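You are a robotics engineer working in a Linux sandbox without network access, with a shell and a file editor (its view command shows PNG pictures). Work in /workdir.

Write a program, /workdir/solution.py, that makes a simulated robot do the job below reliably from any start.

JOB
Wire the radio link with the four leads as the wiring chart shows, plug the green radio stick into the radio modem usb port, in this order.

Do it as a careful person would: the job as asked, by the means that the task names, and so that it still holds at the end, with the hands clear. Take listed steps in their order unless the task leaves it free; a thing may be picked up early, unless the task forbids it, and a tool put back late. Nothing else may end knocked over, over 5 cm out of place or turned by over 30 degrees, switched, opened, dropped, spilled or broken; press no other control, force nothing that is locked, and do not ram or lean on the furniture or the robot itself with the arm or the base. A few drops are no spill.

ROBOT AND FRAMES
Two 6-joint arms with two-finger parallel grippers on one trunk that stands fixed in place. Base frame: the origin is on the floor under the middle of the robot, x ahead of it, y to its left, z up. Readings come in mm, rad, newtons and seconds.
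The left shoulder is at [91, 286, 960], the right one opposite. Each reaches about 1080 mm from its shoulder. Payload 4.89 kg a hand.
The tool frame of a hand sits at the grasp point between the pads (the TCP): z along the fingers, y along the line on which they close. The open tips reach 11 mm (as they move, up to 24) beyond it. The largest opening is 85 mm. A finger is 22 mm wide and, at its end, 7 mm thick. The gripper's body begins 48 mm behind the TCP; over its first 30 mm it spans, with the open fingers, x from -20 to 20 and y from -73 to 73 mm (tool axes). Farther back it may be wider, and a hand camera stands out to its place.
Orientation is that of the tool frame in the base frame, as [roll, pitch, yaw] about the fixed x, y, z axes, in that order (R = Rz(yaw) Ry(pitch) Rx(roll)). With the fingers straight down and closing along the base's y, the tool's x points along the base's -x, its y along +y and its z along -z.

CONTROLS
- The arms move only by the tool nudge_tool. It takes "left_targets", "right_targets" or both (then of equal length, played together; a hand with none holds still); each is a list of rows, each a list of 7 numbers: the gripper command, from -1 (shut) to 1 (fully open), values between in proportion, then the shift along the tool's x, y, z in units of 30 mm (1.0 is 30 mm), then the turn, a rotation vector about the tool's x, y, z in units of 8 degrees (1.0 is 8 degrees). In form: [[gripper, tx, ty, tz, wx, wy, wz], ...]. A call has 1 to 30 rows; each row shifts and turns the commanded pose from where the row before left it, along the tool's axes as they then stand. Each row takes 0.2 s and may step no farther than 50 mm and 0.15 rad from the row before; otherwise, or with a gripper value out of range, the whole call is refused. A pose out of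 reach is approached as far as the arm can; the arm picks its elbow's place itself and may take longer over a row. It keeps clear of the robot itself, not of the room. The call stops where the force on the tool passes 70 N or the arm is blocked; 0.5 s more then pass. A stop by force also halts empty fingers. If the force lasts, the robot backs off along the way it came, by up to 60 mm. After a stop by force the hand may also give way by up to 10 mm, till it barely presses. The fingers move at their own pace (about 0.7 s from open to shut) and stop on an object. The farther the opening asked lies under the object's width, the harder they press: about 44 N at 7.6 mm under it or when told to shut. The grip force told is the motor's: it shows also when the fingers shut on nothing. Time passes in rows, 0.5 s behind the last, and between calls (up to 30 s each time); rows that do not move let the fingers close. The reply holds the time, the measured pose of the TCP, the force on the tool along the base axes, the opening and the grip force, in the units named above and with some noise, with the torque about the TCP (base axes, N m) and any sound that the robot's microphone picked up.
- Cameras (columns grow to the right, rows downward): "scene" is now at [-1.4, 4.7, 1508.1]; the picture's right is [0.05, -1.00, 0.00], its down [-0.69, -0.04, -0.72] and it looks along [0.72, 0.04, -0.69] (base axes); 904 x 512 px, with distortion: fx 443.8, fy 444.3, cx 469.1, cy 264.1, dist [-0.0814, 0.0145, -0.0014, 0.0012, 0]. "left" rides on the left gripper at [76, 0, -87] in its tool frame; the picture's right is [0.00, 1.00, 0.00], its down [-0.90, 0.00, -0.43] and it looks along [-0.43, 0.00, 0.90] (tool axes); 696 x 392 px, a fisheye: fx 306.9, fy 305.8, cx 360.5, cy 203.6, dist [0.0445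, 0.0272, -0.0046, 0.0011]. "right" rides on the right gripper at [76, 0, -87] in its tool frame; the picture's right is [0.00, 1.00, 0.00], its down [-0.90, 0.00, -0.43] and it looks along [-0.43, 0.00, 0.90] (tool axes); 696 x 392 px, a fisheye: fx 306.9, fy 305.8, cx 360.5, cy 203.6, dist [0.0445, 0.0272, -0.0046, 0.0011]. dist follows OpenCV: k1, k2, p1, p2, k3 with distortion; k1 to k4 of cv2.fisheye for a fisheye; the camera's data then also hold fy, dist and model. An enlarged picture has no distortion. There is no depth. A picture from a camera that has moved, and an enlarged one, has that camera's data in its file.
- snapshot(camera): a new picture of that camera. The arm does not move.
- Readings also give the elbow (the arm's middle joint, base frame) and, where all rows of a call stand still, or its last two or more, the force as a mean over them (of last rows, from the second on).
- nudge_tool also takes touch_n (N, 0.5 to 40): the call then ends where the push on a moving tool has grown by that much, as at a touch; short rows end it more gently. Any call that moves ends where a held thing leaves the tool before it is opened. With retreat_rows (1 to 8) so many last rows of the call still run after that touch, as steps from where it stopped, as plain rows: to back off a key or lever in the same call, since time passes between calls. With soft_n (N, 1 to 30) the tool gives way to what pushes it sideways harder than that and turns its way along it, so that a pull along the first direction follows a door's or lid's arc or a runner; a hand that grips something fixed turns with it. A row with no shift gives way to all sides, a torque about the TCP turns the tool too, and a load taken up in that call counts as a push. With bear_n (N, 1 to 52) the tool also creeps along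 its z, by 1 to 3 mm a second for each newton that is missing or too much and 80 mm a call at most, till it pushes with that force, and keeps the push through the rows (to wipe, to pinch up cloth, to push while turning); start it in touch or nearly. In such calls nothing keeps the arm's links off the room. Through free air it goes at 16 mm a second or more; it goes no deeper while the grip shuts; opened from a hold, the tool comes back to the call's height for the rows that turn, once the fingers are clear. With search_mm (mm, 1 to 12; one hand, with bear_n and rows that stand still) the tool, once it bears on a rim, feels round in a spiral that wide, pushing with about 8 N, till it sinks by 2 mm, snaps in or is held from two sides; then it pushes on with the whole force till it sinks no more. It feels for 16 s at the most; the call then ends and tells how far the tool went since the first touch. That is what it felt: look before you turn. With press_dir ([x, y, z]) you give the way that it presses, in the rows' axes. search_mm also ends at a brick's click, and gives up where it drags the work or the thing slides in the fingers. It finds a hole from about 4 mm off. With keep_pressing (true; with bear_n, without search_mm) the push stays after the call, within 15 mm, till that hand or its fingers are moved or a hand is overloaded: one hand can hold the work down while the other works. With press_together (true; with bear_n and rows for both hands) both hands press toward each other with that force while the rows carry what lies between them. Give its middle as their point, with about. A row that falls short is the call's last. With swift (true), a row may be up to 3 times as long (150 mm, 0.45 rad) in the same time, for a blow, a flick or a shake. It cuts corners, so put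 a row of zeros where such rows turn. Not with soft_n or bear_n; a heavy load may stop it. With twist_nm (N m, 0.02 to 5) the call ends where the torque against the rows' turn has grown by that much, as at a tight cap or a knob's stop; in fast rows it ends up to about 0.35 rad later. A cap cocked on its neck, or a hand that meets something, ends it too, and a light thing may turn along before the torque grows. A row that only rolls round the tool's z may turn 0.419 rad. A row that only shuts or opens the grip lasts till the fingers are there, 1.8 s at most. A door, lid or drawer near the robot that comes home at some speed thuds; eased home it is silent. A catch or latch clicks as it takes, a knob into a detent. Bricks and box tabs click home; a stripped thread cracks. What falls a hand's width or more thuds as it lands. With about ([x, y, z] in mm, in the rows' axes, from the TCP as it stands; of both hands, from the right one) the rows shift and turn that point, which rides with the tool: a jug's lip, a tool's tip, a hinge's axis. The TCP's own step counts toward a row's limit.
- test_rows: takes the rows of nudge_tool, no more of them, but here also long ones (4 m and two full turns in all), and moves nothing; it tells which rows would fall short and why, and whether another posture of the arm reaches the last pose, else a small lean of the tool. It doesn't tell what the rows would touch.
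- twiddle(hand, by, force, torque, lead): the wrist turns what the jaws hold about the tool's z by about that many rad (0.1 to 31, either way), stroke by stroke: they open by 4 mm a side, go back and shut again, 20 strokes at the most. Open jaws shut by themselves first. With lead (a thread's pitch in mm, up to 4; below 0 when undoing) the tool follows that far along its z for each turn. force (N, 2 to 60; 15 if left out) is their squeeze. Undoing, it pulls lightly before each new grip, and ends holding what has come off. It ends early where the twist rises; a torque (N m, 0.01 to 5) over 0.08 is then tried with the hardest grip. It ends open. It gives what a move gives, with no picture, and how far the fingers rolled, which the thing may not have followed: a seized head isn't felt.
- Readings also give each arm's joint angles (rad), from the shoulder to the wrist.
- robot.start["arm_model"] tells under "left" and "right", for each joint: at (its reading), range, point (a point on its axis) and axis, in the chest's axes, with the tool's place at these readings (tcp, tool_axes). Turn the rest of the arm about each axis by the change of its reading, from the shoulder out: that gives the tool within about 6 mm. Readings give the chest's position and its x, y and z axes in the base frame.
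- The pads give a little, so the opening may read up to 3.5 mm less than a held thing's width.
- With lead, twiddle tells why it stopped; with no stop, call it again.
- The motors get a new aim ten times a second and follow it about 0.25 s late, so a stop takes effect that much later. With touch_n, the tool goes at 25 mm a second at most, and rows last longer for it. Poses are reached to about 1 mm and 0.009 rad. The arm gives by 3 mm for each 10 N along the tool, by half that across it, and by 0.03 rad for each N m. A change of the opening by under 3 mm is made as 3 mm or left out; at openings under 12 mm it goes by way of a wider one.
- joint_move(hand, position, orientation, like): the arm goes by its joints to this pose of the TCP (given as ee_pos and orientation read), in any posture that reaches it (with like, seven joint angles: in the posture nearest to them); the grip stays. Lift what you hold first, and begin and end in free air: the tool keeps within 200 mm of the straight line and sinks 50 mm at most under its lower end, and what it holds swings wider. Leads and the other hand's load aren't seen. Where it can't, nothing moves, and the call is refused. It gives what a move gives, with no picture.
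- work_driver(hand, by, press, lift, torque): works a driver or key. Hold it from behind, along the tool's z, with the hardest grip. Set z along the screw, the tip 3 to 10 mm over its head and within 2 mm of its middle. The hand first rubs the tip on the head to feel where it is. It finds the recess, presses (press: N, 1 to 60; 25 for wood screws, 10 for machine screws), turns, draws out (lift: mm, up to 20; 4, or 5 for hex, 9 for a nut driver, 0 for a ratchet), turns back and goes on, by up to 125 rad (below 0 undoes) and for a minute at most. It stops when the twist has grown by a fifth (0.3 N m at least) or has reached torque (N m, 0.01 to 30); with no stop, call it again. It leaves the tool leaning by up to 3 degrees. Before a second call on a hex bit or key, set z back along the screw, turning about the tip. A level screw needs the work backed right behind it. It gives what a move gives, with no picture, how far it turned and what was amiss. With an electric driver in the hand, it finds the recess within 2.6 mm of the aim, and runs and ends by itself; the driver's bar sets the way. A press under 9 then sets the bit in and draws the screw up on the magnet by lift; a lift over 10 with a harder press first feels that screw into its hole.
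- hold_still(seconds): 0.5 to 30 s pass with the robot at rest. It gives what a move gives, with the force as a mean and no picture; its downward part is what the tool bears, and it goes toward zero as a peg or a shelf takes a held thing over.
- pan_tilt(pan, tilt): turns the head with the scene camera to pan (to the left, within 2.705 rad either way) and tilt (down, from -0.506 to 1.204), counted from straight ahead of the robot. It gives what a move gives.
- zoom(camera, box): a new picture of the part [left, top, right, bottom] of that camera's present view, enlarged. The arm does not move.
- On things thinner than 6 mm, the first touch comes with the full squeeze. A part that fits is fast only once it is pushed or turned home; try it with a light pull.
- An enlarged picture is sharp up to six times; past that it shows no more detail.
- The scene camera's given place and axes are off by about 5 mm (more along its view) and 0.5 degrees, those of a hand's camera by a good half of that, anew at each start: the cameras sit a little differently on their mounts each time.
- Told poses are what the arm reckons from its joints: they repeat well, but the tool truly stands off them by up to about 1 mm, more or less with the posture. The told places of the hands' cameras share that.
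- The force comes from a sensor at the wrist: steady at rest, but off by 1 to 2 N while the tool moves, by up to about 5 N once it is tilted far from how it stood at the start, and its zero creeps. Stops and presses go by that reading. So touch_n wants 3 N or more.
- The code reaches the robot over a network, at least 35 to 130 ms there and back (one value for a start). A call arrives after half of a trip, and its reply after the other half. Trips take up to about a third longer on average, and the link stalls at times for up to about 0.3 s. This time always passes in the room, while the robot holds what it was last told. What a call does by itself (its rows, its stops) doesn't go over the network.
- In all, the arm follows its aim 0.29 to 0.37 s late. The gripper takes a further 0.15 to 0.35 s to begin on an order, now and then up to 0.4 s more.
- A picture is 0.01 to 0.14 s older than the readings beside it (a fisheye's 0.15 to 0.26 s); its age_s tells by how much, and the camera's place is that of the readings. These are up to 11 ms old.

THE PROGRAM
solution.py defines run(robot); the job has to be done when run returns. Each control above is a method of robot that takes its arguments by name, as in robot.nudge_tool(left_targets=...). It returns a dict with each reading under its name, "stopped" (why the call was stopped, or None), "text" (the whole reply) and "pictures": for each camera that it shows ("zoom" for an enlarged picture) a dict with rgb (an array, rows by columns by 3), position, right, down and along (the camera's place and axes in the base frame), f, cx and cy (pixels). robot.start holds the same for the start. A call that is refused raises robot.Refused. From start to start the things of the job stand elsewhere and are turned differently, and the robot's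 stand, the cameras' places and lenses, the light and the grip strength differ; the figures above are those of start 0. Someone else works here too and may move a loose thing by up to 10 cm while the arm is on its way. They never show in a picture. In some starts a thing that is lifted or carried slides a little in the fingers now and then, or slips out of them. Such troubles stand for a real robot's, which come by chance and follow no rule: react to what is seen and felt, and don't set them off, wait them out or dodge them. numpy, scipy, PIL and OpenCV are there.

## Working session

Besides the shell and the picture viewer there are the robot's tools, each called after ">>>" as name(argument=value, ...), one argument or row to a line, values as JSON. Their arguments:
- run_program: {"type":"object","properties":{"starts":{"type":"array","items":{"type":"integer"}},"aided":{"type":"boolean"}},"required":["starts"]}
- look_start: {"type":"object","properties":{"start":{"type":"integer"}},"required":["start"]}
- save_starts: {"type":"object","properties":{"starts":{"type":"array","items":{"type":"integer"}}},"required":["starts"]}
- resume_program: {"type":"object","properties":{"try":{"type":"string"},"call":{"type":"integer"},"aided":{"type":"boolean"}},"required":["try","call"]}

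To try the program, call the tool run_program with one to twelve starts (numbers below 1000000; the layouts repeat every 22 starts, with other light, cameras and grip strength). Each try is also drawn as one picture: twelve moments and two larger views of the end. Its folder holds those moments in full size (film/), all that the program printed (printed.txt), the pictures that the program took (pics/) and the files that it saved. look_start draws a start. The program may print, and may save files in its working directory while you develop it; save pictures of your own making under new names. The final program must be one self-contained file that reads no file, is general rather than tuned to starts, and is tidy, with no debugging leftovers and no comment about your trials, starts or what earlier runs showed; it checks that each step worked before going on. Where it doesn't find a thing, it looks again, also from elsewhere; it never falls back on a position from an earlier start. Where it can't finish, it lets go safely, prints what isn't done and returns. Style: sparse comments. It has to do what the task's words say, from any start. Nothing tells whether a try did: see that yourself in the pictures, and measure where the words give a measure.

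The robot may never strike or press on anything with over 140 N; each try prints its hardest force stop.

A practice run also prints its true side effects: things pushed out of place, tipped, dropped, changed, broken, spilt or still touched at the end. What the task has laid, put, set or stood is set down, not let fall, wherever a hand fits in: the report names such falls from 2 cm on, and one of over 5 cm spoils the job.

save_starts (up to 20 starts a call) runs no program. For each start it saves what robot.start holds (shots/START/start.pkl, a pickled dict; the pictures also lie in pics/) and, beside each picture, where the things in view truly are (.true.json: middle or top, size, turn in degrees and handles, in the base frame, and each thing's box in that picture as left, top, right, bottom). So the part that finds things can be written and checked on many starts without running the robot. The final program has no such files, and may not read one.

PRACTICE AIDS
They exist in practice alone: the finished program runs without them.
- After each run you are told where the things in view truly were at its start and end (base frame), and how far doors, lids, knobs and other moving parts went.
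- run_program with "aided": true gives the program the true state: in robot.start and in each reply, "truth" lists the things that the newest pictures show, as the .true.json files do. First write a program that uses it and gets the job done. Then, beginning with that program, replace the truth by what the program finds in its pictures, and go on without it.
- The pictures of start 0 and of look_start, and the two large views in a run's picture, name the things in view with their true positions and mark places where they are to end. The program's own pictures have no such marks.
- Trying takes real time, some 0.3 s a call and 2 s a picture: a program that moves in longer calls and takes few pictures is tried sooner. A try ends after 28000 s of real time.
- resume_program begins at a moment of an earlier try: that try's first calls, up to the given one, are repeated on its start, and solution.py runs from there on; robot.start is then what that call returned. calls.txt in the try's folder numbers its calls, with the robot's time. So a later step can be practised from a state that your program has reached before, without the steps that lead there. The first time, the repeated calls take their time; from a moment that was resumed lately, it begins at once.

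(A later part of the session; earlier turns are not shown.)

```bash
cd /workdir && python3 final.py && wc solution.py && cat solution.py | sed -n 1,420p
```

```text
unused global _
unused global _
unused global _
undefined set()
1682 lines; over 125: []
[]
 1681 10916 86557 solution.py
"""Wire the radio link as its chart shows, then plug in the radio stick."""
import functools
import heapq
import itertools

import cv2
import numpy as np
from scipy import ndimage, optimize, sparse
from scipy.sparse.csgraph import dijkstra
from scipy.spatial.transform import Rotation

UP = np.array([0.0, 0.0, 1.0])


class Trouble(Exception):
    """A step did not work out."""


def unit(heading):
    return np.array([np.cos(heading), np.sin(heading), 0.0])


def wrap(angle):
    return (angle + np.pi) % (2 * np.pi) - np.pi


def rot(vector):
    return cv2.Rodrigues(np.asarray(vector, float))[0]


def rotvec(matrix):
    return Rotation.from_matrix(matrix).as_rotvec()


class Pose:
    def __init__(self, p, R=np.eye(3)):
        self.p, self.R = np.array(p, float), R

    @staticmethod
    def level(p, heading):
        return Pose(p, rot(UP * heading))

    @property
    def heading(self):
        return np.arctan2(self.R[1, 0], self.R[0, 0])

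    def __call__(self, points):
        return np.asarray(points, float) @ self.R.T + self.p

    def __mul__(self, other):
        return Pose(self(other.p), self.R @ other.R)

    def inv(self):
        return Pose(-self.R.T @ self.p, self.R.T)

    def shifted(self, by):
        return Pose(self.p + by, self.R)

    def varied(self, six):
        return self * Pose(six[:3], rot(six[3:]))


class View:
    """A picture with its camera; mount corrects the camera's told place."""

    def __init__(self, picture, mount=np.zeros(6)):
        self.rgb = np.asarray(picture["rgb"])
        u, _, v = np.linalg.svd(np.column_stack([picture[k] for k in ("right", "down", "along")]))
        self.told = Pose(picture["position"], u @ v)
        self.pose = self.told.varied(mount)
        self.focal = np.array([picture["f"], picture.get("fy", picture["f"])])
        self.centre = np.array([picture["cx"], picture["cy"]])
        self.model = picture.get("model")
        self.dist = picture.get("dist")

    def project(self, points, pose=None):
        x, y, z = np.moveaxis((pose or self.pose).inv()(points), -1, 0)
        if self.model == "fisheye":
            r = np.hypot(x, y) + 1e-9
            t = np.arctan2(r, z)
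            s = t * np.polyval([*self.dist[3::-1], 1], t * t) / r
            a, b = x * s, y * s
        else:
            z = np.maximum(z, 1e-3)
            a, b = np.clip(x / z, -9, 9), np.clip(y / z, -9, 9)
            if self.model:
                k1, k2, p1, p2, k3 = self.dist
                r2 = np.minimum(a * a + b * b, 2.5)
                s = np.polyval([k3, k2, k1, 1], r2)
                a, b = (a * s + 2 * p1 * a * b + p2 * (r2 + 2 * a * a),
                        b * s + 2 * p2 * a * b + p1 * (r2 + 2 * b * b))
        return np.stack([a, b], -1) * self.focal + self.centre

    def inside(self, pixels, margin=1):
        size = np.array(self.rgb.shape[1::-1])
        return ((pixels >= margin) & (pixels < size - 1 - margin)).all(-1)

    def sample(self, points, image=None):
        """Values of the picture at a 2-d array of points, and which of them it shows."""
        uv = self.project(points).astype(np.float32)
        image = self.rgb if image is None else image
        values = cv2.remap(image, uv[..., 0], uv[..., 1], cv2.INTER_LINEAR, borderMode=cv2.BORDER_REPLICATE)
        return values, self.inside(uv)


def grid(xs, ys, zs):
    return np.squeeze(np.stack(np.meshgrid(xs, ys, zs, indexing="ij"), -1)).astype(float)


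def log_colour(rgb, blur):
    return np.log(cv2.GaussianBlur(rgb.astype(np.float32), (0, 0), blur) + 8)


def resample(line, step):
    lengths = np.r_[0, np.cumsum(np.linalg.norm(np.diff(line, axis=0), axis=1))]
    at = np.linspace(0, lengths[-1], max(2, round(lengths[-1] / step) + 1))
    return np.column_stack([np.interp(at, lengths, column) for column in np.transpose(line)])


def cheapest_path(cost, ends, length):
    """The cells of a cheap way across a grid of costs, between two ends or from one, drawn out towards the given length."""
    index = np.arange(cost.size).reshape(cost.shape)
    cells = np.column_stack(np.unravel_index(index.ravel(), cost.shape))
    pairs = [(index[:-1], index[1:]), (index[:, :-1], index[:, 1:]),
             (index[:-1, :-1], index[1:, 1:]), (index[:-1, 1:], index[1:, :-1])]
    a, b = (np.concatenate([part.ravel() for part in side]) for side in zip(*pairs))

    def graph(a, b, weight):
        return sparse.csr_matrix((weight * np.linalg.norm(cells[a] - cells[b], axis=1), (a, b)), (cost.size,) * 2)

    total, trees = 0, []
    for end in ends:
        root = index[tuple(np.clip(np.int32(end), 0, np.subtract(cost.shape, 1)))]
        spent, before = dijkstra(graph(a, b, (cost.flat[a] + cost.flat[b]) / 2), False, root, True)
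        reached = np.flatnonzero(before >= 0)
        gone = dijkstra(graph(reached, before[reached], 1), False, root)
        total += spent + (12 * abs(gone - length / 2) if len(ends) == 2 else 4 * abs(gone - length))
        trees.append(before)
    halves = [[total.argmin()], [total.argmin()]]
    for half, before in zip(halves, trees):
        while before[half[-1]] >= 0:
            half.append(before[half[-1]])
    return cells[halves[0][::-1] + halves[1][1:]]


def disc(radius):
    return cv2.getStructuringElement(cv2.MORPH_ELLIPSE, (2 * radius + 1,) * 2)


# The bench frame: x into the devices (their faces at 0), y to the left, z up from the bench top.
DEVICE_DEPTH, DEVICE_HEIGHT, PORT_HEIGHT = 90.0, 80.0, 40.0
DEVICES = (  # middle, width, colour, ports from left to right
    (359.8, 100.0, (52, 54, 57), (("12V", "barrel", 22), ("24V", "barrel", -22))),
    (227.0, 126.0, (222, 222, 220), (("DC", "barrel", 41), ("USB", "usb", 0), ("LAN", "network", -41))),
    (61.5, 164.0, (86, 92, 99), (("1", "network", 60), ("2", "network", 20),
                                  ("3", "network", -20), ("4", "network", -60))),
    (-90.3, 100.0, (45, 94, 100), (("NET", "network", 22), ("TRIG", "jack", -22))),
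    (-208.3, 98.0, (180, 172, 149), (("IN", "jack", 22), ("OUT", "jack", -22))),
)
PORTS = {name: (np.array([0.0, middle + y, PORT_HEIGHT]), kind, colour)
         for middle, _, colour, ports in DEVICES for name, kind, y in ports}
MOUTHS = {"network": (13.0, 9.0), "usb": (13.0, 5.4), "barrel": (6.5,), "jack": (4.5,)}
WIRING = {"black": ("24V", "DC"), "yellow": ("LAN", "2"), "blue": ("3", "NET"), "red": ("TRIG", "IN")}  # as on the chart
STICK_PORT = "USB"
USUAL_BENCH_HEIGHT, BENCH_COLOUR = 740.0, (145, 145, 147)


def guess_benches(view, count=8):
    """Places where the picture shows the colours of the row of devices, the best first."""
    cell, reach = 8.0, 53
    xs, ys = np.arange(-220, 1650, cell), np.arange(-1100, 1100, cell)
    image = log_colour(view.rgb, 1.5)
    spots = []
    for x, z, light in ((-25.0, 0.0, None), (0.0, 26.0, 0), (28.0, DEVICE_HEIGHT, 20)):
        values, seen = view.sample(grid(xs, ys, USUAL_BENCH_HEIGHT + z), image)
        values = np.where(seen[..., None], values, 0)
        for (middle, width, colour, _), k in itertools.product(DEVICES, (-0.36, 0.36)):
            colour = np.float32(BENCH_COLOUR) if light is None else np.float32(colour) + light
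            spots.append((values, [x, middle + width * k, 0], np.log(colour + 8)))
    found = []
    for heading in np.radians(np.arange(-81, 82, 3)):
        errors = []
        for values, point, colour in spots:
            i, j = np.round(rot(UP * heading) @ point / cell).astype(int)[:2] + reach
            errors.append(values[i:i + len(xs) - 2 * reach, j:j + len(ys) - 2 * reach] - colour)
        errors = np.array(errors)
        errors -= np.sort(errors, axis=0)[10:-10].mean(0)
        grey = errors.mean(-1)
        miss = (grey / 0.25) ** 2 + ((errors - grey[..., None]) ** 2).sum(-1) / 0.1 ** 2
        score = np.exp(-miss / 2).mean(0)
        i, j = np.unravel_index(score.argmax(), score.shape)
        found.append((score[i, j], xs[i + reach], ys[j + reach], heading))
    return [Pose.level([x, y, USUAL_BENCH_HEIGHT], heading) for _, x, y, heading in sorted(found)[:-count - 1:-1]]


def locate_bench(view):
    """The bench's frame as the scene camera has it, or None."""
    for bench in guess_benches(view):
        view.pose = view.told
        for reach in (24, 8, 4):
            pixels = find_ports(view, bench, reach)
            if len(pixels) < 3:
                break
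            bench, mounts, error = fit_bench(bench, [("scene", view, pixels)])
            view.pose = view.told.varied(mounts["scene"])
        if len(pixels) >= 6 and error < 1.2:
            return bench
    return None


def port_pattern(name, cell, blur):
    _, kind, colour = PORTS[name]
    mouth = np.array(MOUTHS[kind]) / 2
    y, z = np.meshgrid(np.arange(-round(11 / cell), round(11 / cell) + 1) * cell,
                       np.arange(-round(8 / cell), round(8 / cell) + 1) * cell)
    out = np.hypot(y, z) - mouth[0] if len(mouth) == 1 else np.maximum(abs(y) - mouth[0], abs(z) - mouth[1])
    hole, ring = np.clip(0.5 - out / cell, 0, 1), np.clip(0.5 - (out - 0.7) / cell, 0, 1)
    pattern = 28 * hole + 165 * (ring - hole) + np.mean(colour) * (1 - ring)
    return cv2.GaussianBlur(pattern.astype(np.float32), (0, 0), blur / cell)


def port_match(view, bench, name, reach, cell):
    """How well the port's pattern fits at each shift on its face."""
    middle = PORTS[name][0]
    away = np.linalg.norm(bench(middle) - view.pose.p)
    pattern = port_pattern(name, cell, max(0.25, 0.7 * away / view.focal[0]))
    n = round(reach / cell)
    rows, columns = (np.arange(-n - k // 2, n + k // 2 + 1) * cell for k in pattern.shape)
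    points = np.swapaxes(grid(0, middle[1] + columns, middle[2] + rows), 0, 1)
    face, seen = view.sample(bench(points), view.rgb.mean(-1, dtype=np.float32))
    match = cv2.matchTemplate(face, pattern, cv2.TM_CCOEFF_NORMED)
    hidden = cv2.matchTemplate(np.float32(~seen), np.ones_like(pattern), cv2.TM_CCORR) > 0.5
    return np.where(hidden, 0, match)


def find_ports(view, bench, reach, names=PORTS, depths=(0,)):
    """Pixels of the ports that are seen within reach (mm) of where the bench puts them."""
    near, cell, pixels = min(reach, 5.0), 0.25, {}
    if reach > near:
        total = np.array([sum(np.maximum(port_match(view, bench * Pose([depth, 0, 0]), name, reach, 0.5), 0) ** 2
                              for name in names) for depth in depths])
        total = ndimage.gaussian_filter(ndimage.maximum_filter(total, (1, 5, 5)), (0, 2, 2))
        k, i, j = np.unravel_index(total.argmax(), total.shape)
        bench = bench * Pose([depths[k], 0.5 * j - reach, 0.5 * i - reach])
    for name in names:
        match = port_match(view, bench, name, near, cell)
        i, j = np.unravel_index(match.argmax(), match.shape)
        if match[i, j] > 0.7 and 0 < min(i, j) and max(i, j) < len(match) - 1:
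            fine = [(a - c) / (2 * (a - 2 * b + c) - 1e-9) for a, b, c in (match[i, j - 1:j + 2], match[i - 1:i + 2, j])]
            offset = np.array([0, j + fine[0] - len(match) // 2, i + fine[1] - len(match) // 2]) * cell
            pixels[name] = view.project(bench(PORTS[name][0] + offset))
    return pixels


def fit_bench(bench, sightings, finger_offsets={}):
    """Adjusts the bench and the cameras' mounts to sightings (camera, view, ports' pixels)."""
    cameras = sorted({camera for camera, _, _ in sightings})
    doubt = {"scene": [6] * 3 + [0.01] * 3, "left": [3] * 3 + [0.005] * 3, "right": [3] * 3 + [0.005] * 3}
    spread = np.concatenate([[200, 200, 30, 0.3]] + [doubt[c] for c in cameras])
    base = np.r_[bench.p, bench.heading, np.zeros(6 * len(cameras))]

    def misses(x):
        x = base + x * spread
        frame, out = Pose.level(x[:3], x[3]), []
        for camera, view, pixels in sightings:
            k = 4 + 6 * cameras.index(camera)
            points = frame([PORTS[name][0] for name in pixels])
            mm = np.linalg.norm(points - view.told.p, axis=1, keepdims=True) / view.focal[0]
            out.append((view.project(points, view.told.varied(x[k:k + 6])) - list(pixels.values())) * mm)
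        return np.concatenate(out).ravel()

    def cost(x):
        e = misses(x) / 0.3
        _, down, along = CAMERA.inv()(FINGER_MIDDLE)
        fingers = [(x * spread)[4 + 6 * k:10 + 6 * k] @ [1, 0, 0, 0, along, -down] + finger_offsets[c]
                   for k, c in enumerate(cameras) if c in finger_offsets]
        return np.r_[e / (1 + (e / 2) ** 2) ** 0.25, np.divide(fingers, 0.1), x]

    best = optimize.least_squares(cost, np.zeros(len(base))).x
    x = base + best * spread
    mounts = {c: x[4 + 6 * k:10 + 6 * k] for k, c in enumerate(cameras)}
    return Pose.level(x[:3], x[3]), mounts, np.sqrt(np.mean(misses(best) ** 2))


STILL = [0.0] * 6
GIVE = 0.27  # mm for each newton on a leaning hand
FINGER_MIDDLE = np.array([11.0, 0.0, -8.0])
CAMERA = Pose([76.4, 0, -87.3], np.array([[0, -0.902, -0.431], [1, 0, 0], [0, -0.431, 0.902]]))


def tool_axes(heading, lean):
    """Fingers down, leaning towards the heading and closing across it."""
    return rot(UP * heading) @ rot([0, np.pi - lean, 0])


class Arm:
    def __init__(self, robot, side):
        self.robot, self.side, self.opening = robot, side, 85.0
        self.reply = robot.start
        self.aim, self.popped = self.pose, False
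        self.joints = list(robot.start[side + "_joint angles"])
        model = robot.start["arm_model"][side]
        point, axis, tcp = (np.array(model[k]) for k in ("point", "axis", "tcp"))
        self.base = point[0] + robot.start["chest position"]
        self.upper, self.fore = (np.linalg.norm(np.cross(point[j] - point[i], axis[1])) for i, j in ((1, 3), (3, 4)))
        self.wrist = abs((point[6] - point[5]) @ axis[5])
        self.hand = abs((tcp - point[5]) @ axis[6])
        self.offset = (point[6] - point[0]) @ axis[1]

    @property
    def pose(self):
        return Pose(self.reply[self.side + "_ee_pos"],
                    Rotation.from_euler("xyz", self.reply[self.side + "_orientation"]).as_matrix())

    @property
    def gap(self):
        return self.reply[self.side + "_finger_gap"]

    @property
    def squeeze(self):
        return self.reply[self.side + "_gripper_force"]

    @property
    def force(self):
        return np.array(self.reply[self.side + "_wrist_force"])

    def heard(self, sound):
        return any("heard" in line and sound in line for line in self.reply["text"].split("\n"))

    def posture(self, pose):
        """Reach to spare (mm), the arm's azimuth, the roll of its last joint, and points along its links."""
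        centre = pose.p - self.hand * pose.R[:, 2] - self.base
        radius = max(np.hypot(*centre[:2]), 1.0)
        azimuth = np.arctan2(centre[1], centre[0]) - np.arcsin(np.clip(self.offset / radius, -1, 1))
        out, across = unit(azimuth), unit(azimuth + np.pi / 2)
        link = np.cross(pose.R[:, 2], across)
        link /= np.linalg.norm(link)
        roll = np.arctan2(-pose.R[:, 1] @ link, -pose.R[:, 0] @ link)
        side = self.offset * across
        wrist = centre - self.wrist * link - side
        span = np.linalg.norm(wrist)
        rise = np.arctan2(wrist[2], wrist @ out) + np.arccos(
            np.clip((span ** 2 + self.upper ** 2 - self.fore ** 2) / (2 * span * self.upper), -1, 1))
        elbow = self.upper * (np.cos(rise) * out + np.sin(rise) * UP)
        points = self.base + np.array([side, elbow + side, elbow, wrist, wrist - 0.2 * side, wrist + side, centre])
        spare = min(self.upper + self.fore + 4 - span, wrist @ out - 60, span - 168, (3.0 - abs(roll)) * 100)
        return spare, azimuth, roll, points

    def call(self, rows, **options):
        grip = float(np.clip(self.opening / 42.5 - 1, -1, 1))
        rows = [[grip, *map(float, row)] for row in rows]
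        self.reply = self.robot.nudge_tool(**{self.side + "_targets": rows}, **options)
        self.popped |= self.heard("pop")
        for row in np.array(rows):
            self.aim = self.aim.varied(np.r_[row[1:4] * 30, row[4:] * np.radians(8)])
        if options.get("bear_n") and not self.reply["stopped"]:
            self.aim = self.pose.shifted(-GIVE * self.force)
        elif self.reply["stopped"] or np.any(np.array(rows)[:, 1:]) and np.linalg.norm(self.aim.p - self.pose.p) > 4:
            self.aim = self.pose
        return self.reply["stopped"]

    def rows(self, poses, step):
        """Rows that lead through the poses, turning the way round that the last joint allows."""
        rows, at = [], self.aim
        for goal in poses:
            legs = [goal]
            swing, roll = np.subtract(self.posture(goal)[1:3], self.posture(at)[1:3])
            if abs(roll) > 2.0:
                legs.insert(0, Pose((at.p + goal.p) / 2, rot(UP * (swing + roll) / 2) @ at.R))
            for leg in legs:
                shift, turn = leg.p - at.p, rotvec(at.R.T @ leg.R)
                n = int(max(np.linalg.norm(shift) / step, np.linalg.norm(turn) / min(0.13, step / 200))) + 1 if step else 1
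                for _ in range(n):
                    rows.append(np.r_[at.R.T @ shift / n / 30, turn / n / np.radians(8)])
                    at = Pose(at.p + shift / n, at.R @ rot(turn / n))
        return rows

    def can_follow(self, poses):
        rows = [[0.0, *map(float, row)] for row in self.rows(poses, None)]
        text = self.robot.test_rows(**{self.side + "_targets": rows})["text"]
        return "fall short" not in text

    def follow(self, poses, step=40.0, **options):
        """Moves through the poses; tells why it stopped short, or None."""
        rows = self.rows(poses, step)
        for part in np.array_split(rows, -(-len(rows) // 30)):
            stopped = self.call(part, **options)
            if stopped:
                return stopped
        return None

    def move(self, *poses, step=40.0, exact=False):
        stopped = self.follow(poses, step)
        goal = poses[-1]
        miss = goal.p - self.pose.p
        if not stopped and np.linalg.norm(miss) > (0.6 if exact else 4):
            stopped = self.follow([Pose(self.aim.p + miss, goal.R)], step)
        if stopped or np.linalg.norm(goal.p - self.pose.p) > 5:
            raise Trouble(f"the {self.side} hand did not get where it was sent")

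    def jump(self, pose):
        """Goes to the pose by the joints, in a posture like that of the start."""
        self.reply = self.robot.joint_move(hand=self.side, position=list(pose.p), like=self.joints,
                                           orientation=list(Rotation.from_matrix(pose.R).as_euler("xyz")))
        self.aim = self.pose

    def fingers(self, opening):
        self.opening = opening
        self.call([STILL])


BENCH_FRONT, BENCH_BACK, BENCH_RIGHT, BENCH_LEFT = -300.0, 200.0, -335.0, 535.0
DEVICE_BOXES = [((0, m - w / 2, 0), (DEVICE_DEPTH, m + w / 2, h)) for (m, w, _, _), h in zip(DEVICES, (75, 80, 80, 80, 80))]
ROW_LEFT, ROW_RIGHT = DEVICE_BOXES[0][1][1], DEVICE_BOXES[-1][0][1]
FURNITURE = [((172, -160, 94), (260, 411, 420)), ((172, -120, 0), (260, 368, 420)),  # the chart and its posts
             ((-330, 563, -800), (260, 1100, 112)), ((40, 600, 0), (260, 1100, 270)),  # the drawer unit and its bins
             ((210, -2000, -800), (400, 2000, 2000))]  # the wall
OBSTACLES = np.array(DEVICE_BOXES + FURNITURE, float)
```

```bash
cd /workdir && sed -n 420,900p solution.py
```

```text
def corners(low, high):
    return np.array(list(itertools.product(*zip(low, high))), float)


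def tip_length(gap):
    """How far the fingertips reach beyond the TCP."""
    return np.sqrt(57.5 ** 2 - (gap / 2 - 5.7) ** 2) - 33.2


def solid(*ends):
    """A six-sided solid from its two ends, each as (half its size along x, least y, most y, z)."""
    return np.array([[[(x, y, z) for x in (-w, w)] for y in (y0, y1)] for w, y0, y1, z in ends], float)


def finger_parts(gap):
    """The fingers, their links and the palm in the tool frame."""
    g, t, wide, knuckle = gap / 2, tip_length(gap), 62.5 + 0.135 * gap, -63 - 0.27 * gap
    half = [solid((11, g, g + 7.5, t), (11, g, g + 7.5, t - 38)),
            solid((8, g, g + 14, t - 6), (8, g, g + 15.5, t - 38)),
            solid((13.5, g + 3, g + 20, t - 38), (13.5, g + 6, g + 32, t - 48)),
            solid((13.5, g + 16, g + 32, t - 48), (13.5, wide - 16, wide, knuckle + 2)),
            solid((13.5, 30, wide, knuckle + 2), (13.5, 30, wide, knuckle - 8)),
            solid((19.5, g + 1, g + 14, t - 38), (19.5, 6, 20, -80)),
            solid((20, 0, 22, -48), (20, 0, 44, -84)), solid((20, 0, 44, -84), (20, 0, 40, -105))]
    return half + [part * [1, -1, 1] for part in half]


@functools.lru_cache
def hand_points(gap):
    """Points all over the hand: the fingers, the round body, the camera on its bracket and the block opposite."""
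    body = [solid((38.5, 0, 0, -104), (38.5, 0, 0, -200)) @ rot(UP * turn) for turn in np.arange(6) * np.pi / 6]
    extras = [corners(*box).reshape(2, 2, 2, 3) for box in
              (((68, -12, -118), (100, 12, -84)), ((38, -6, -128), (70, 6, -104)), ((-56, -20, -122), (-30, 20, -83)))]
    blend = np.linspace([1, 0], [0, 1], 5)
    points = np.einsum("ai,bj,ck,nijkx->nabcx", blend, blend, blend[::2], finger_parts(gap) + body + extras)
    return np.unique(points.reshape(-1, 3).round(1), axis=0)


def clearance(points):
    """Least distance from points of the bench frame to the devices and the furniture."""
    beyond = np.maximum(OBSTACLES[:, None, 0] - points, points - OBSTACLES[:, None, 1])
    return (np.linalg.norm(np.maximum(beyond, 0), axis=-1) + np.minimum(beyond.max(-1), 0)).min()


def fill_hull(mask, pixels):
    hull = cv2.convexHull(np.float32(np.clip(pixels, -20000, 20000)).reshape(-1, 2))
    cv2.fillConvexPoly(mask, np.int32(np.round(hull * 16)), 1, shift=4)


def hand_mask(view, gap):
    """Where a hand camera's picture shows the hand itself."""
    mask = np.zeros(view.rgb.shape[:2], np.uint8)
    tool = view.told * CAMERA.inv()
    for part in finger_parts(gap):
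        fill_hull(mask, view.project(tool(part.reshape(-1, 3))))
    return mask


def finger_offset(view, tool):
    """How far to the side a hand camera's data put the middle between the open fingers."""
    ys = np.arange(-350, 351) * 0.2
    faces, _ = view.sample(tool(FINGER_MIDDLE + grid(0, ys, np.arange(-15, 13, 0.5))))
    edges = abs(ndimage.gaussian_filter1d(np.log(faces.mean(-1) + 8), 1.5, axis=0, order=1))
    edges = np.median(edges, axis=1) * (abs(ys) > 36)
    return (np.convolve(edges, edges)[640:761].argmax() - 60) * 0.1


CORD_LENGTH, CORD_RADIUS = 340.0, 2.4


def rings(*stations):
    """Points on a round thing along x, given as pairs (x, radius)."""
    turn = np.arange(16) * np.pi / 8
    return np.concatenate([np.c_[np.full(16, x), r * np.cos(turn), r * np.sin(turn)] for x, r in stations])


class Shape:
    """A plug in its own frame: the origin in the middle of its body, x towards its nose."""

    def __init__(self, body, rounding, nose, tail):
        self.half = np.array(body) / 2
        front = self.half[0]
        self.tip, self.end = front + nose[0], -front - tail[-1][0]
        ball = np.array([v for v in itertools.product((-1, 0, 1), repeat=3) if any(v)], float)
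        ball *= rounding / np.linalg.norm(ball, axis=1, keepdims=True)
        self.body = (corners(rounding - self.half, self.half - rounding)[:, None] + ball).reshape(-1, 3)
        self.nose = corners((front, -nose[1] / 2, -nose[2] / 2), (self.tip, nose[1] / 2, nose[2] / 2))
        self.tail = rings(*[(-front - x, radius) for x, radius in tail])
        self.cord = rings((self.end + 1, CORD_RADIUS), (self.end - 9, CORD_RADIUS))

    def rise(self, pitch):
        """How much higher its middle lies when it is tipped on to an edge."""
        return (self.half[0] - 2) * (np.hypot(pitch, 0.02) - 0.02)


BOOT, ANTENNA = ((0, 5.2), (10.2, 3.05)), ((0, 4.5), (22.6, 4.5), (24, 3))
NETWORK = Shape((31.7, 16, 15), 1.6, (13, 12, 8), BOOT)
SHAPES = {"blue": NETWORK, "yellow": NETWORK,
          "red": Shape((31.4, 15.9, 15), 3.3, (14, 3.5, 3.5), BOOT),
          "black": Shape((31.4, 15.75, 14.8), 3.3, (10, 5.5, 5.5), BOOT),
          "green": Shape((44, 20, 16), 2.6, (12, 12, 4.5), ANTENNA)}
LEADS = ("black", "yellow", "blue", "red")


def seat(colour, port):
    return Pose(PORTS[port][0] - [SHAPES[colour].half[0], 0, 0])


def lying(colour, plug, pitch=0.0):
    """A plug's pose put on the bench, flat or nose down by pitch."""
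    shape = SHAPES[colour]
    return Pose([*plug.p[:2], shape.half[2] + shape.rise(pitch)], rot(UP * plug.heading) @ rot([0, pitch, 0]))


def tints(image):
    """From a logarithmic picture, for each colour one that rises by about 1 from the bench to that colour."""
    r, g, b = np.moveaxis(image, -1, 0)
    return {"blue": (b - np.maximum(r, g)) / 0.42, "red": (r - np.maximum(g, b)) / 0.85,
            "yellow": (np.minimum(r, g) - b) / 0.8, "green": (g - np.maximum(r, b)) / 0.5,
            "black": -np.maximum(np.maximum(r, g), b)}


def colour_maps(view, bench):
    """For each colour a picture that is about 1 on things of that colour and 0 elsewhere."""
    scale = view.focal[0] * max(-view.pose.R[2, 2], 0.4) / (view.pose.p[2] - bench.p[2])
    image = log_colour(view.rgb, float(np.clip(0.25 * scale, 0.6, 1.3)))
    top = grid(np.arange(BENCH_FRONT, 150, 4), np.arange(BENCH_RIGHT, BENCH_LEFT, 4), 0)
    values, seen = view.sample(bench(top), image)
    seen &= ~behind_devices(bench.inv()(view.pose.p), top)
    values = values[seen] if seen.sum() > 30 else image.reshape(-1, 3)
    tint = values - values.mean(1, keepdims=True)
    grey = np.linalg.norm(tint - np.median(tint, axis=0), axis=1) < 0.15
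    maps = tints(image - np.float32(np.median(values[grey] if grey.any() else values, axis=0)))
    dark = maps.pop("black")
    small = cv2.resize(dark, None, fx=min(1, 0.5 / scale), fy=min(1, 0.5 / scale), interpolation=cv2.INTER_AREA)
    around = cv2.morphologyEx(small, cv2.MORPH_OPEN, disc(11))
    around = cv2.resize(cv2.GaussianBlur(np.maximum(around, -0.15), (0, 0), 2), dark.shape[::-1])
    maps["black"] = (dark - around - 0.4) / 0.5 - 2 * np.clip(np.max(list(maps.values()), axis=0) - 0.3, 0, 1)
    return {name: np.clip(value, 0, 1.3).astype(np.float32) for name, value in maps.items()}


def behind_devices(eye, points):
    """Which points of the bench frame are hidden from eye by a device."""
    hidden = np.zeros(points.shape[:-1], bool)
    way = np.where(abs(points - eye) < 1e-6, 1e-6, points - eye)
    for low, high in np.array(DEVICE_BOXES):
        a, b = (low - 2 - eye) / way, (high + 2 - eye) / way
        hidden |= np.minimum(a, b).max(-1) < np.minimum(np.maximum(a, b).min(-1), 1)
    return hidden


class Plan:
    """Colour maps of the bench top as seen from above, in cells of 1 mm."""

    def __init__(self, low, high):
        self.low = np.array(low, float)
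        self.points = grid(np.arange(low[0], high[0]), np.arange(low[1], high[1]), 0)
        self.source = np.full(self.points.shape[:2], -1)
        self.high = {name: np.zeros(self.source.shape, np.float32) for name in SHAPES}
        self.flat = {name: np.zeros(self.source.shape, np.float32) for name in SHAPES}
        self.eyes = []

    def add(self, view, bench, hidden, radius=np.inf):
        """Enters what the view shows within radius of the point under the camera."""
        maps, eye = colour_maps(view, bench), bench.inv()(view.pose.p)
        for layer, height in ((self.flat, 2.5), (self.high, 7.5)):
            points = self.points + UP * height
            covered, seen = view.sample(bench(points), hidden)
            seen &= (covered == 0) & ~behind_devices(eye, points)
            seen &= np.linalg.norm((points - eye)[..., :2], axis=-1) < radius
            for name in layer:
                layer[name][seen] = view.sample(bench(points), maps[name])[0][seen]
            x, y = self.points[..., 0], self.points[..., 1]
            layer["black"][(x < BENCH_FRONT + 2) | (y < BENCH_RIGHT + 2) | (y > BENCH_LEFT - 4)
                           | (x > -3) & (y > ROW_RIGHT - 3) & (y < ROW_LEFT + 3)] = 0
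        self.source[seen] = len(self.eyes)
        self.eyes.append(eye)

    def read(self, layer, points):
        return ndimage.map_coordinates(layer, np.moveaxis(points[..., :2] - self.low, -1, 0), order=1, mode="nearest")

    def outline(self, colour, at, heading, size=45):
        """Weights that favour the plug's own outline and disfavour a band around it."""
        shape, frame = SHAPES[colour], Pose.level([*at, 7.5], heading)
        inner, spared = (np.zeros((2 * size + 1,) * 2, np.uint8) for _ in range(2))
        tails = [] if colour == "green" else [(inner, shape.tail), (inner, shape.cord)]
        stub = rings((shape.end, 3), (shape.end - 18, 9))
        eye = self.eyes[int(self.read(self.source, at[None])[0])]
        for mask, part in [(inner, shape.body), (spared, stub), (spared, shape.nose), *tails]:
            ray = frame(part) - eye
            flat = eye + ray * ((7.5 - eye[2]) / ray[:, 2:])
            fill_hull(mask, flat[:, 1::-1] - at[::-1] + size)
        band = (cv2.dilate(inner, np.ones((9, 9), np.uint8)) > 0) & (inner == 0) & (spared == 0)
        core = cv2.erode(inner, np.ones((3, 3), np.uint8))
        return np.float32(core / max(core.sum(), 1) - band / band.sum()), inner

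    def black_fit(self, image, plug, fit):
        """Shadows are as dark as a black plug, so it also has to be solid, end a cord and not be the stick's antenna."""
        def strip(layer, back, front, half, off_bench=0.0):
            points = plug(grid(np.arange(back, front), np.arange(-half, half + 1), 0))
            return np.where(points[..., 0] < BENCH_FRONT + 2, off_bench, np.minimum(self.read(layer, points), 1))

        ahead, behind = (strip(self.high["black"], *zone, 0.7).max(1) for zone in ((20, 42, 10), (-56, -32, 12)))
        green = strip(self.high["green"], -36, -14, 12).max(1)
        doubt = 0.11 * (ahead.min() + ahead.mean()) + 0.3 * (1 - behind.mean()) + 0.25 * green.mean()
        return (fit + strip(image, -13, 14, 6).mean()) / 2 - doubt

    def find(self, colour, count):
        """Up to count plugs of a colour as (fit, pose in the bench frame), the clearest first."""
        pad = 60
        image = np.pad(np.minimum(self.high[colour], 1), pad)
        if colour == "black":
            others = np.uint8(np.max([self.high[name] for name in SHAPES if name != colour], axis=0) > 0.5)
            shade = cv2.dilate(cv2.morphologyEx(others, cv2.MORPH_OPEN, disc(5)), disc(11))
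            image *= np.pad(1 - np.float32(0.5) * shade, pad, constant_values=1)
        cords = np.pad(cv2.dilate(np.minimum(self.high["black" if colour == "green" else colour], 1), disc(4)), pad)
        blobs, found = cv2.GaussianBlur(image, (0, 0), 5), []
        for _ in range(count + 4):
            i, j = np.unravel_index(blobs.argmax(), blobs.shape)
            if blobs[i, j] < 0.4:
                break
            at, best = self.low + [i - pad, j - pad], None
            for heading in np.radians(np.arange(0, 360, 10)):
                weights, inner = self.outline(colour, at, heading)
                match = cv2.matchTemplate(image[i - 55:i + 56, j - 55:j + 56], weights, cv2.TM_CCORR)
                a, b = np.unravel_index(match.argmax(), match.shape)
                fit = rank = match[a, b]
                behind = [i + a - 10, j + b - 10] - np.outer(np.arange(32, 46), unit(heading)[:2])
                rank += 0.2 * ndimage.map_coordinates(cords, behind.T, order=1).mean()
                if best is None or rank > best[0]:
                    best = rank, fit, heading, i + a - 10, j + b - 10, inner
            _, fit, heading, a, b, inner = best
            cv2.circle(blobs, (int(j), int(i)), 11, 0, -1)
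            if fit > 0.35:
                plug = Pose.level([*(self.low + [a - pad, b - pad]), SHAPES[colour].half[2]], heading)
                found.append((self.black_fit(image[pad:, pad:], plug, fit) if colour == "black" else fit, plug))
                for layer in (image, blobs):
                    layer[a - 45:a + 46, b - 45:b + 46] *= 1 - cv2.dilate(inner, np.ones((3, 3), np.uint8))
        return sorted(found, key=lambda f: -f[0])[:count]

    def cord(self, colour, plugs):
        """The middle line of the cord between two plugs, or as far as it shows from one, in steps of 5 mm."""
        own = cv2.GaussianBlur(np.minimum(self.flat[colour], 1), (0, 0), 1.2)
        others = cv2.dilate(np.max([self.flat[name] for name in LEADS if name != colour], axis=0), disc(2))
        crossing = (others > 0.5) & (cv2.dilate(own, disc(7)) > 0.5)
        cost = 1 + 25 * np.clip(1 - own / 0.8, 0, 1) ** 2 * np.where(crossing, 0.35, 1)
        if colour == "black":  # beside the other cords lie their shadows, and over the floor it doesn't show
            cost = np.where(self.points[..., 0] < BENCH_FRONT + 2, 4, cost + 2 * (cv2.dilate(others, disc(6)) > 0.5))
        ends = [plug([SHAPES[colour].end, 0, 0])[:2] for plug in plugs]
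        path = cheapest_path(cost[::2, ::2], (ends - self.low + 1) / 2, 0.52 * CORD_LENGTH) * 2.0 + self.low
        return resample(ndimage.gaussian_filter1d(resample(path, 1), 4, axis=0, mode="nearest"), 5)


def contour(view, colour, pose, hidden):
    """Points of the plug (its own frame) on its visible outline, their normals in the picture, and which are black."""
    shape = SHAPES[colour]
    parts = [shape.body, shape.tail]
    covers = {"green": [], "black": [shape.cord, shape.nose]}.get(colour, [shape.cord])
    scale = view.focal[0] / np.linalg.norm(pose.p - view.pose.p)
    hulls = [cv2.convexHull(np.float32(view.project(pose(part)))) for part in parts + covers]
    found = [np.zeros((0, 6))]
    for k, part in enumerate(parts):
        pixels = view.project(pose(part))
        ring = cv2.convexHull(np.float32(pixels), returnPoints=False).ravel()
        lengths = np.r_[0, np.cumsum(np.linalg.norm(pixels[np.roll(ring, -1)] - pixels[ring], axis=1))]
        for s in np.arange(0, lengths[-1], 0.8 * scale):
            n = np.searchsorted(lengths, s, "right") - 1
            a, b, w = ring[n], ring[(n + 1) % len(ring)], (s - lengths[n]) / (lengths[n + 1] - lengths[n])
            pixel, edge = pixels[a] * (1 - w) + pixels[b] * w, pixels[b] - pixels[a]
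            normal = np.array([edge[1], -edge[0]]) / np.linalg.norm(edge)
            normal *= np.sign(normal @ (pixel - pixels.mean(0)))
            beside = pixel + normal * scale
            if view.inside(beside) and not hidden[int(beside[1]), int(beside[0])] and all(
                    cv2.pointPolygonTest(h, tuple(map(float, pixel)), True) < -0.7 * scale
                    for m, h in enumerate(hulls) if m != k):
                found.append(np.r_[part[a] * (1 - w) + part[b] * w, normal, colour == "black" or colour == "green" and k])
    found = np.vstack(found)
    return found[:, :3], found[:, 3:5], found[:, 5:] > 0, scale


def edge_lines(view, images, colour, pose, hidden, reach):
    """The outline's points and normals, and how sharp an edge lies at each step (mm) along the normals."""
    points, normals, black, scale = contour(view, colour, pose, hidden)
    steps = np.arange(-round(reach * 10), round(reach * 10) + 1) * 0.1
    line = view.project(pose(points))[:, None] + steps[:, None] * scale * normals[:, None]
    tint, shade = (ndimage.map_coordinates(images[name], [line[..., 1], line[..., 0]], order=1, mode="nearest")
                   for name in (colour, "black"))
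    values = np.where(black, -np.exp(-shade) / np.exp(-shade).mean(1, keepdims=True), tint)
    blur = max(2.0, 7 / scale)
    fall = -3.5 * blur * ndimage.gaussian_filter1d(values, blur, axis=1, order=1, mode="nearest")
    return points, normals / scale, steps, np.where(black, np.maximum(fall, -0.5 * fall) / 0.3, fall / 0.5)


def fit_plug(view, colour, start, spread, hidden, least, resting):
    """Lays the plug's outline on the picture's edges, within spread of start; a resting plug rises as it tips.

    Gives the pose and the share of the outline that matches, counting it as at least so many points long.
    """
    images = tints(log_colour(view.rgb, 0.7))
    spread, x, share = np.array(spread, float), np.zeros(6), 0.0

    def placed(x):
        pose = start.varied(x * spread)
        return pose.shifted(UP * resting * SHAPES[colour].rise(pose.R[2, 0]))

    def shifts(x, points, normals, pose):
        return ((view.project(placed(x)(points)) - view.project(pose(points))) * normals).sum(1)

    loosest = np.argsort(spread * [1, 1, 1, 8, 25, 25])[-3:]
    for span in (1.0, 0.25):
        pose = placed(x)
        points, normals, steps, sharp = edge_lines(view, images, colour, pose, hidden, 14 * span)
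        if len(points) < 15:
            return start, 0.0
        sharp = ndimage.maximum_filter1d(np.clip(sharp, 0, 1), 13 if span == 1 else 7, axis=1)
        slopes = np.array([shifts(x + 0.05 * np.eye(6)[k], points, normals, pose) / 0.05 for k in loosest])
        trials = grid(*[np.linspace(-span, span, 19 if span == 1 else 11)] * 3).reshape(-1, 3)
        index = np.clip(np.round((trials @ slopes - steps[0]) * 10).astype(int), 0, len(steps) - 1)
        score = sharp[np.arange(len(points)), index].mean(1) - 0.02 * ((trials + x[loosest]) ** 2).sum(1)
        x[loosest] += trials[score.argmax()]
    for reach in (1.6, 1.0, 0.8):
        pose = placed(x)
        points, normals, steps, sharp = edge_lines(view, images, colour, pose, hidden, reach + 0.4)
        k = (sharp * np.maximum(1 - 0.6 * (steps / reach) ** 2, 0)).argmax(1)
        good = sharp[np.arange(len(k)), k] > 0.35
        if good.sum() < 12:
            return pose, 0.0

        def misses(x):
            return shifts(x, points[good], normals[good], pose) - steps[k[good]]

        def cost(x):
            e = misses(x) / (0.25 * reach)
            return np.r_[0.5 * e / np.sqrt(1 + e * e / 2), 2 * x]

        x = optimize.least_squares(cost, x).x
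        share = (abs(misses(x)) < 0.5).sum() / max(len(points), least)
    return placed(x), share


SURVEY = {  # the port row's y, the hand's heading and its lean in degrees
    "left": ((60, 0, 45), (60, -20, 15), (200, -35, 40), (230, 35, 40), (300, 0, 10)),
    "right": ((40, 0, 45), (40, 20, 15), (-60, 35, 40), (-120, -35, 40), (-150, 0, 10)),
}


class Cell:
    """The robot at its bench. Poses are in the bench frame unless they come from an arm."""

    def __init__(self, robot):
        self.robot = robot
        self.arms = {side: Arm(robot, side) for side in ("left", "right")}
        self.pictures = dict(robot.start["pictures"])
        self.mounts = {camera: np.zeros(6) for camera in self.pictures}
        self.offsets = {side: finger_offset(View(self.pictures[side]), arm.pose) for side, arm in self.arms.items()}
        self.sightings, self.homes, self.bench = [], {}, None
        self.plugged = {}

    def where(self, arm):
        return self.bench.inv() * arm.pose

    def reach(self, arm, tool):
        """Millimetres to spare when the arm holds its hand there."""
        spare, _, _, links = arm.posture(self.bench * tool)
        links = self.bench.inv()(links)
        return min(spare, 90 - links[:, 0].max(), clearance(links[3:]) - 45)

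    def room(self, arm, tools, gap):
        """The least distance of the hand from the devices and the furniture; negative if it is out of reach."""
        if not all(self.reach(arm, tool) > 8 for tool in tools):
            return -np.inf
        return min(clearance(tool(hand_points(gap))) for tool in tools)

    def move(self, arm, *tools, **options):
        arm.move(*(self.bench * tool for tool in tools), **options)

    def travel(self, arm, goal):
        """Takes the empty hand to goal over everything that is on the bench, with the other one at home."""
        for other in self.arms.values():
            if other is not arm:
                self.go_home(other)
        self.hop(arm, goal)

    def hop(self, arm, goal):
        start, points = self.where(arm), hand_points(round(arm.opening))
        turn = rotvec(start.R.T @ goal.R)
        floor = min(start.p[2], goal.p[2], 70) if np.linalg.norm(goal.p - start.p) < 120 else 90
        for height in (floor, 130, 170, 240):
            a, b = (Pose([*p.p[:2], max(p.p[2], height)], p.R) for p in (start, goal))
            way = [Pose(a.p + (b.p - a.p) * t, a.R @ rot(turn * t)) for t in np.linspace(0, 1, 25)]
            room = [clearance(p(points)) for p in way]
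            if min(room) >= min(15, room[0] - 1, room[-1] - 1):
                break
        self.move(arm, a, b, goal)

    def go_home(self, arm):
        home = self.homes[arm.side]
        if np.linalg.norm(arm.pose.p - home.p) > 10:
            try:
                self.hop(arm, self.bench.inv() * home)
            except Trouble:
                arm.follow([arm.pose.shifted(UP * max(170 - self.where(arm).p[2], 10))])
                arm.jump(home)

    def find_home(self, arm):
        """A place for the hand that leaves the bench in the scene camera's view and the arm off the wall."""
        for azimuth in np.radians(np.arange(30, -41, -5)) * (1 if arm.side == "left" else -1):
            home = Pose(arm.base + 370 * unit(azimuth) + arm.offset * unit(azimuth + np.pi / 2) + 170 * UP,
                        tool_axes(azimuth, 0))
            if self.bench.inv()(arm.posture(home)[3])[:, 0].max() < 70:
                break
        return home

    def look(self, camera, points=None):
        """A new picture, enlarged to just show the points if there are any."""
        if points is None:
            self.pictures[camera] = self.robot.snapshot(camera=camera)["pictures"][camera]
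            return View(self.pictures[camera], self.mounts[camera])
        whole = View(self.pictures[camera], self.mounts[camera])
        if camera in self.arms:
            whole.pose = (self.arms[camera].pose * CAMERA).varied(self.mounts[camera])
        pixels, size = whole.project(self.bench(points)), whole.rgb.shape[1::-1]
        low = np.clip(pixels.min(0), 0, np.subtract(size, 40))
        high = np.clip(pixels.max(0), low + 39, np.subtract(size, 1))
        reply = self.robot.zoom(camera=camera, box=[int(v) for v in (*low, *high)])
        return View(reply["pictures"]["zoom"], self.mounts[camera])

    def note_ports(self, camera, view):
        """Improves the bench's place and the camera's mount by the ports in the view."""
        names = [name for name, (point, _, _) in PORTS.items()
                 if camera == "scene" or np.linalg.norm(self.bench(point) - view.pose.p) < 330]
        known = any(camera == sighting[0] for sighting in self.sightings)
        reach, depths = (8, (-5, 0, 5)) if known else (30, range(-20, 21, 5))
        pixels = find_ports(view, self.bench, reach, names, (0,) if camera == "scene" else depths) if names else {}
        # Only all the ports of a device together rule out a slip by one port.
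        if len(pixels) >= 2 if known else any(all(port[0] in pixels for port in device[3]) for device in DEVICES[1:3]):
            self.sightings.append((camera, view, pixels))
            self.bench, mounts, _ = fit_bench(self.bench, self.sightings, self.offsets)
            self.mounts.update(mounts)

    def scene_views(self):
        for arm in self.arms.values():
            self.go_home(arm)
        return [self.look("scene", corners((BENCH_FRONT - 80, y, 0), (20, y + 320, PORT_HEIGHT + 15)))
                for y in np.linspace(BENCH_RIGHT - 10, BENCH_LEFT - 310, 3)]

    def plugged_mask(self, view):
        mask = np.zeros(view.rgb.shape[:2], np.uint8)
        for port in self.plugged:
            fill_hull(mask, view.project(self.bench(PORTS[port][0] + corners((-45, -12, -11), (0, 12, 11)))))
        return mask

    def overview(self):
        plan = Plan((BENCH_FRONT - 100, BENCH_RIGHT - 40), (BENCH_BACK, BENCH_LEFT + 25))
        for view in sorted(self.scene_views(), key=lambda view: view.focal[0]):
            plan.add(view, self.bench, self.plugged_mask(view))
        return plan

    def look_down(self, plan, x, y):
        """Adds to the plan what a hand's camera sees from above this place."""
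        for lean, arm in itertools.product((0.0, 0.3, 0.6), self.arms.values()):
            axes = tool_axes(0, lean)
            tool = Pose([x, y, 0] - axes @ (CAMERA.p + 290 * CAMERA.R[:, 2]), axes)
            if self.room(arm, [tool], 85) > 15:
                arm.opening = 85.0
                self.travel(arm, tool)
                view = self.look(arm.side)
                plan.add(view, self.bench, hand_mask(view, arm.gap) | self.plugged_mask(view), 330)
                return

    def survey(self):
        """Finds the bench and adjusts all three cameras on its ports."""
        self.bench = locate_bench(View(self.pictures["scene"]))
        for pan, tilt in ((0.15, 0.8), (0.6, 0.8), (-0.3, 0.8)):
            if self.bench is None:
                self.robot.pan_tilt(pan=pan, tilt=tilt)
                self.bench = locate_bench(self.look("scene"))
        if self.bench is None:
            raise Trouble("the devices of the radio link were not found")
        self.homes = {side: self.find_home(arm) for side, arm in self.arms.items()}
```

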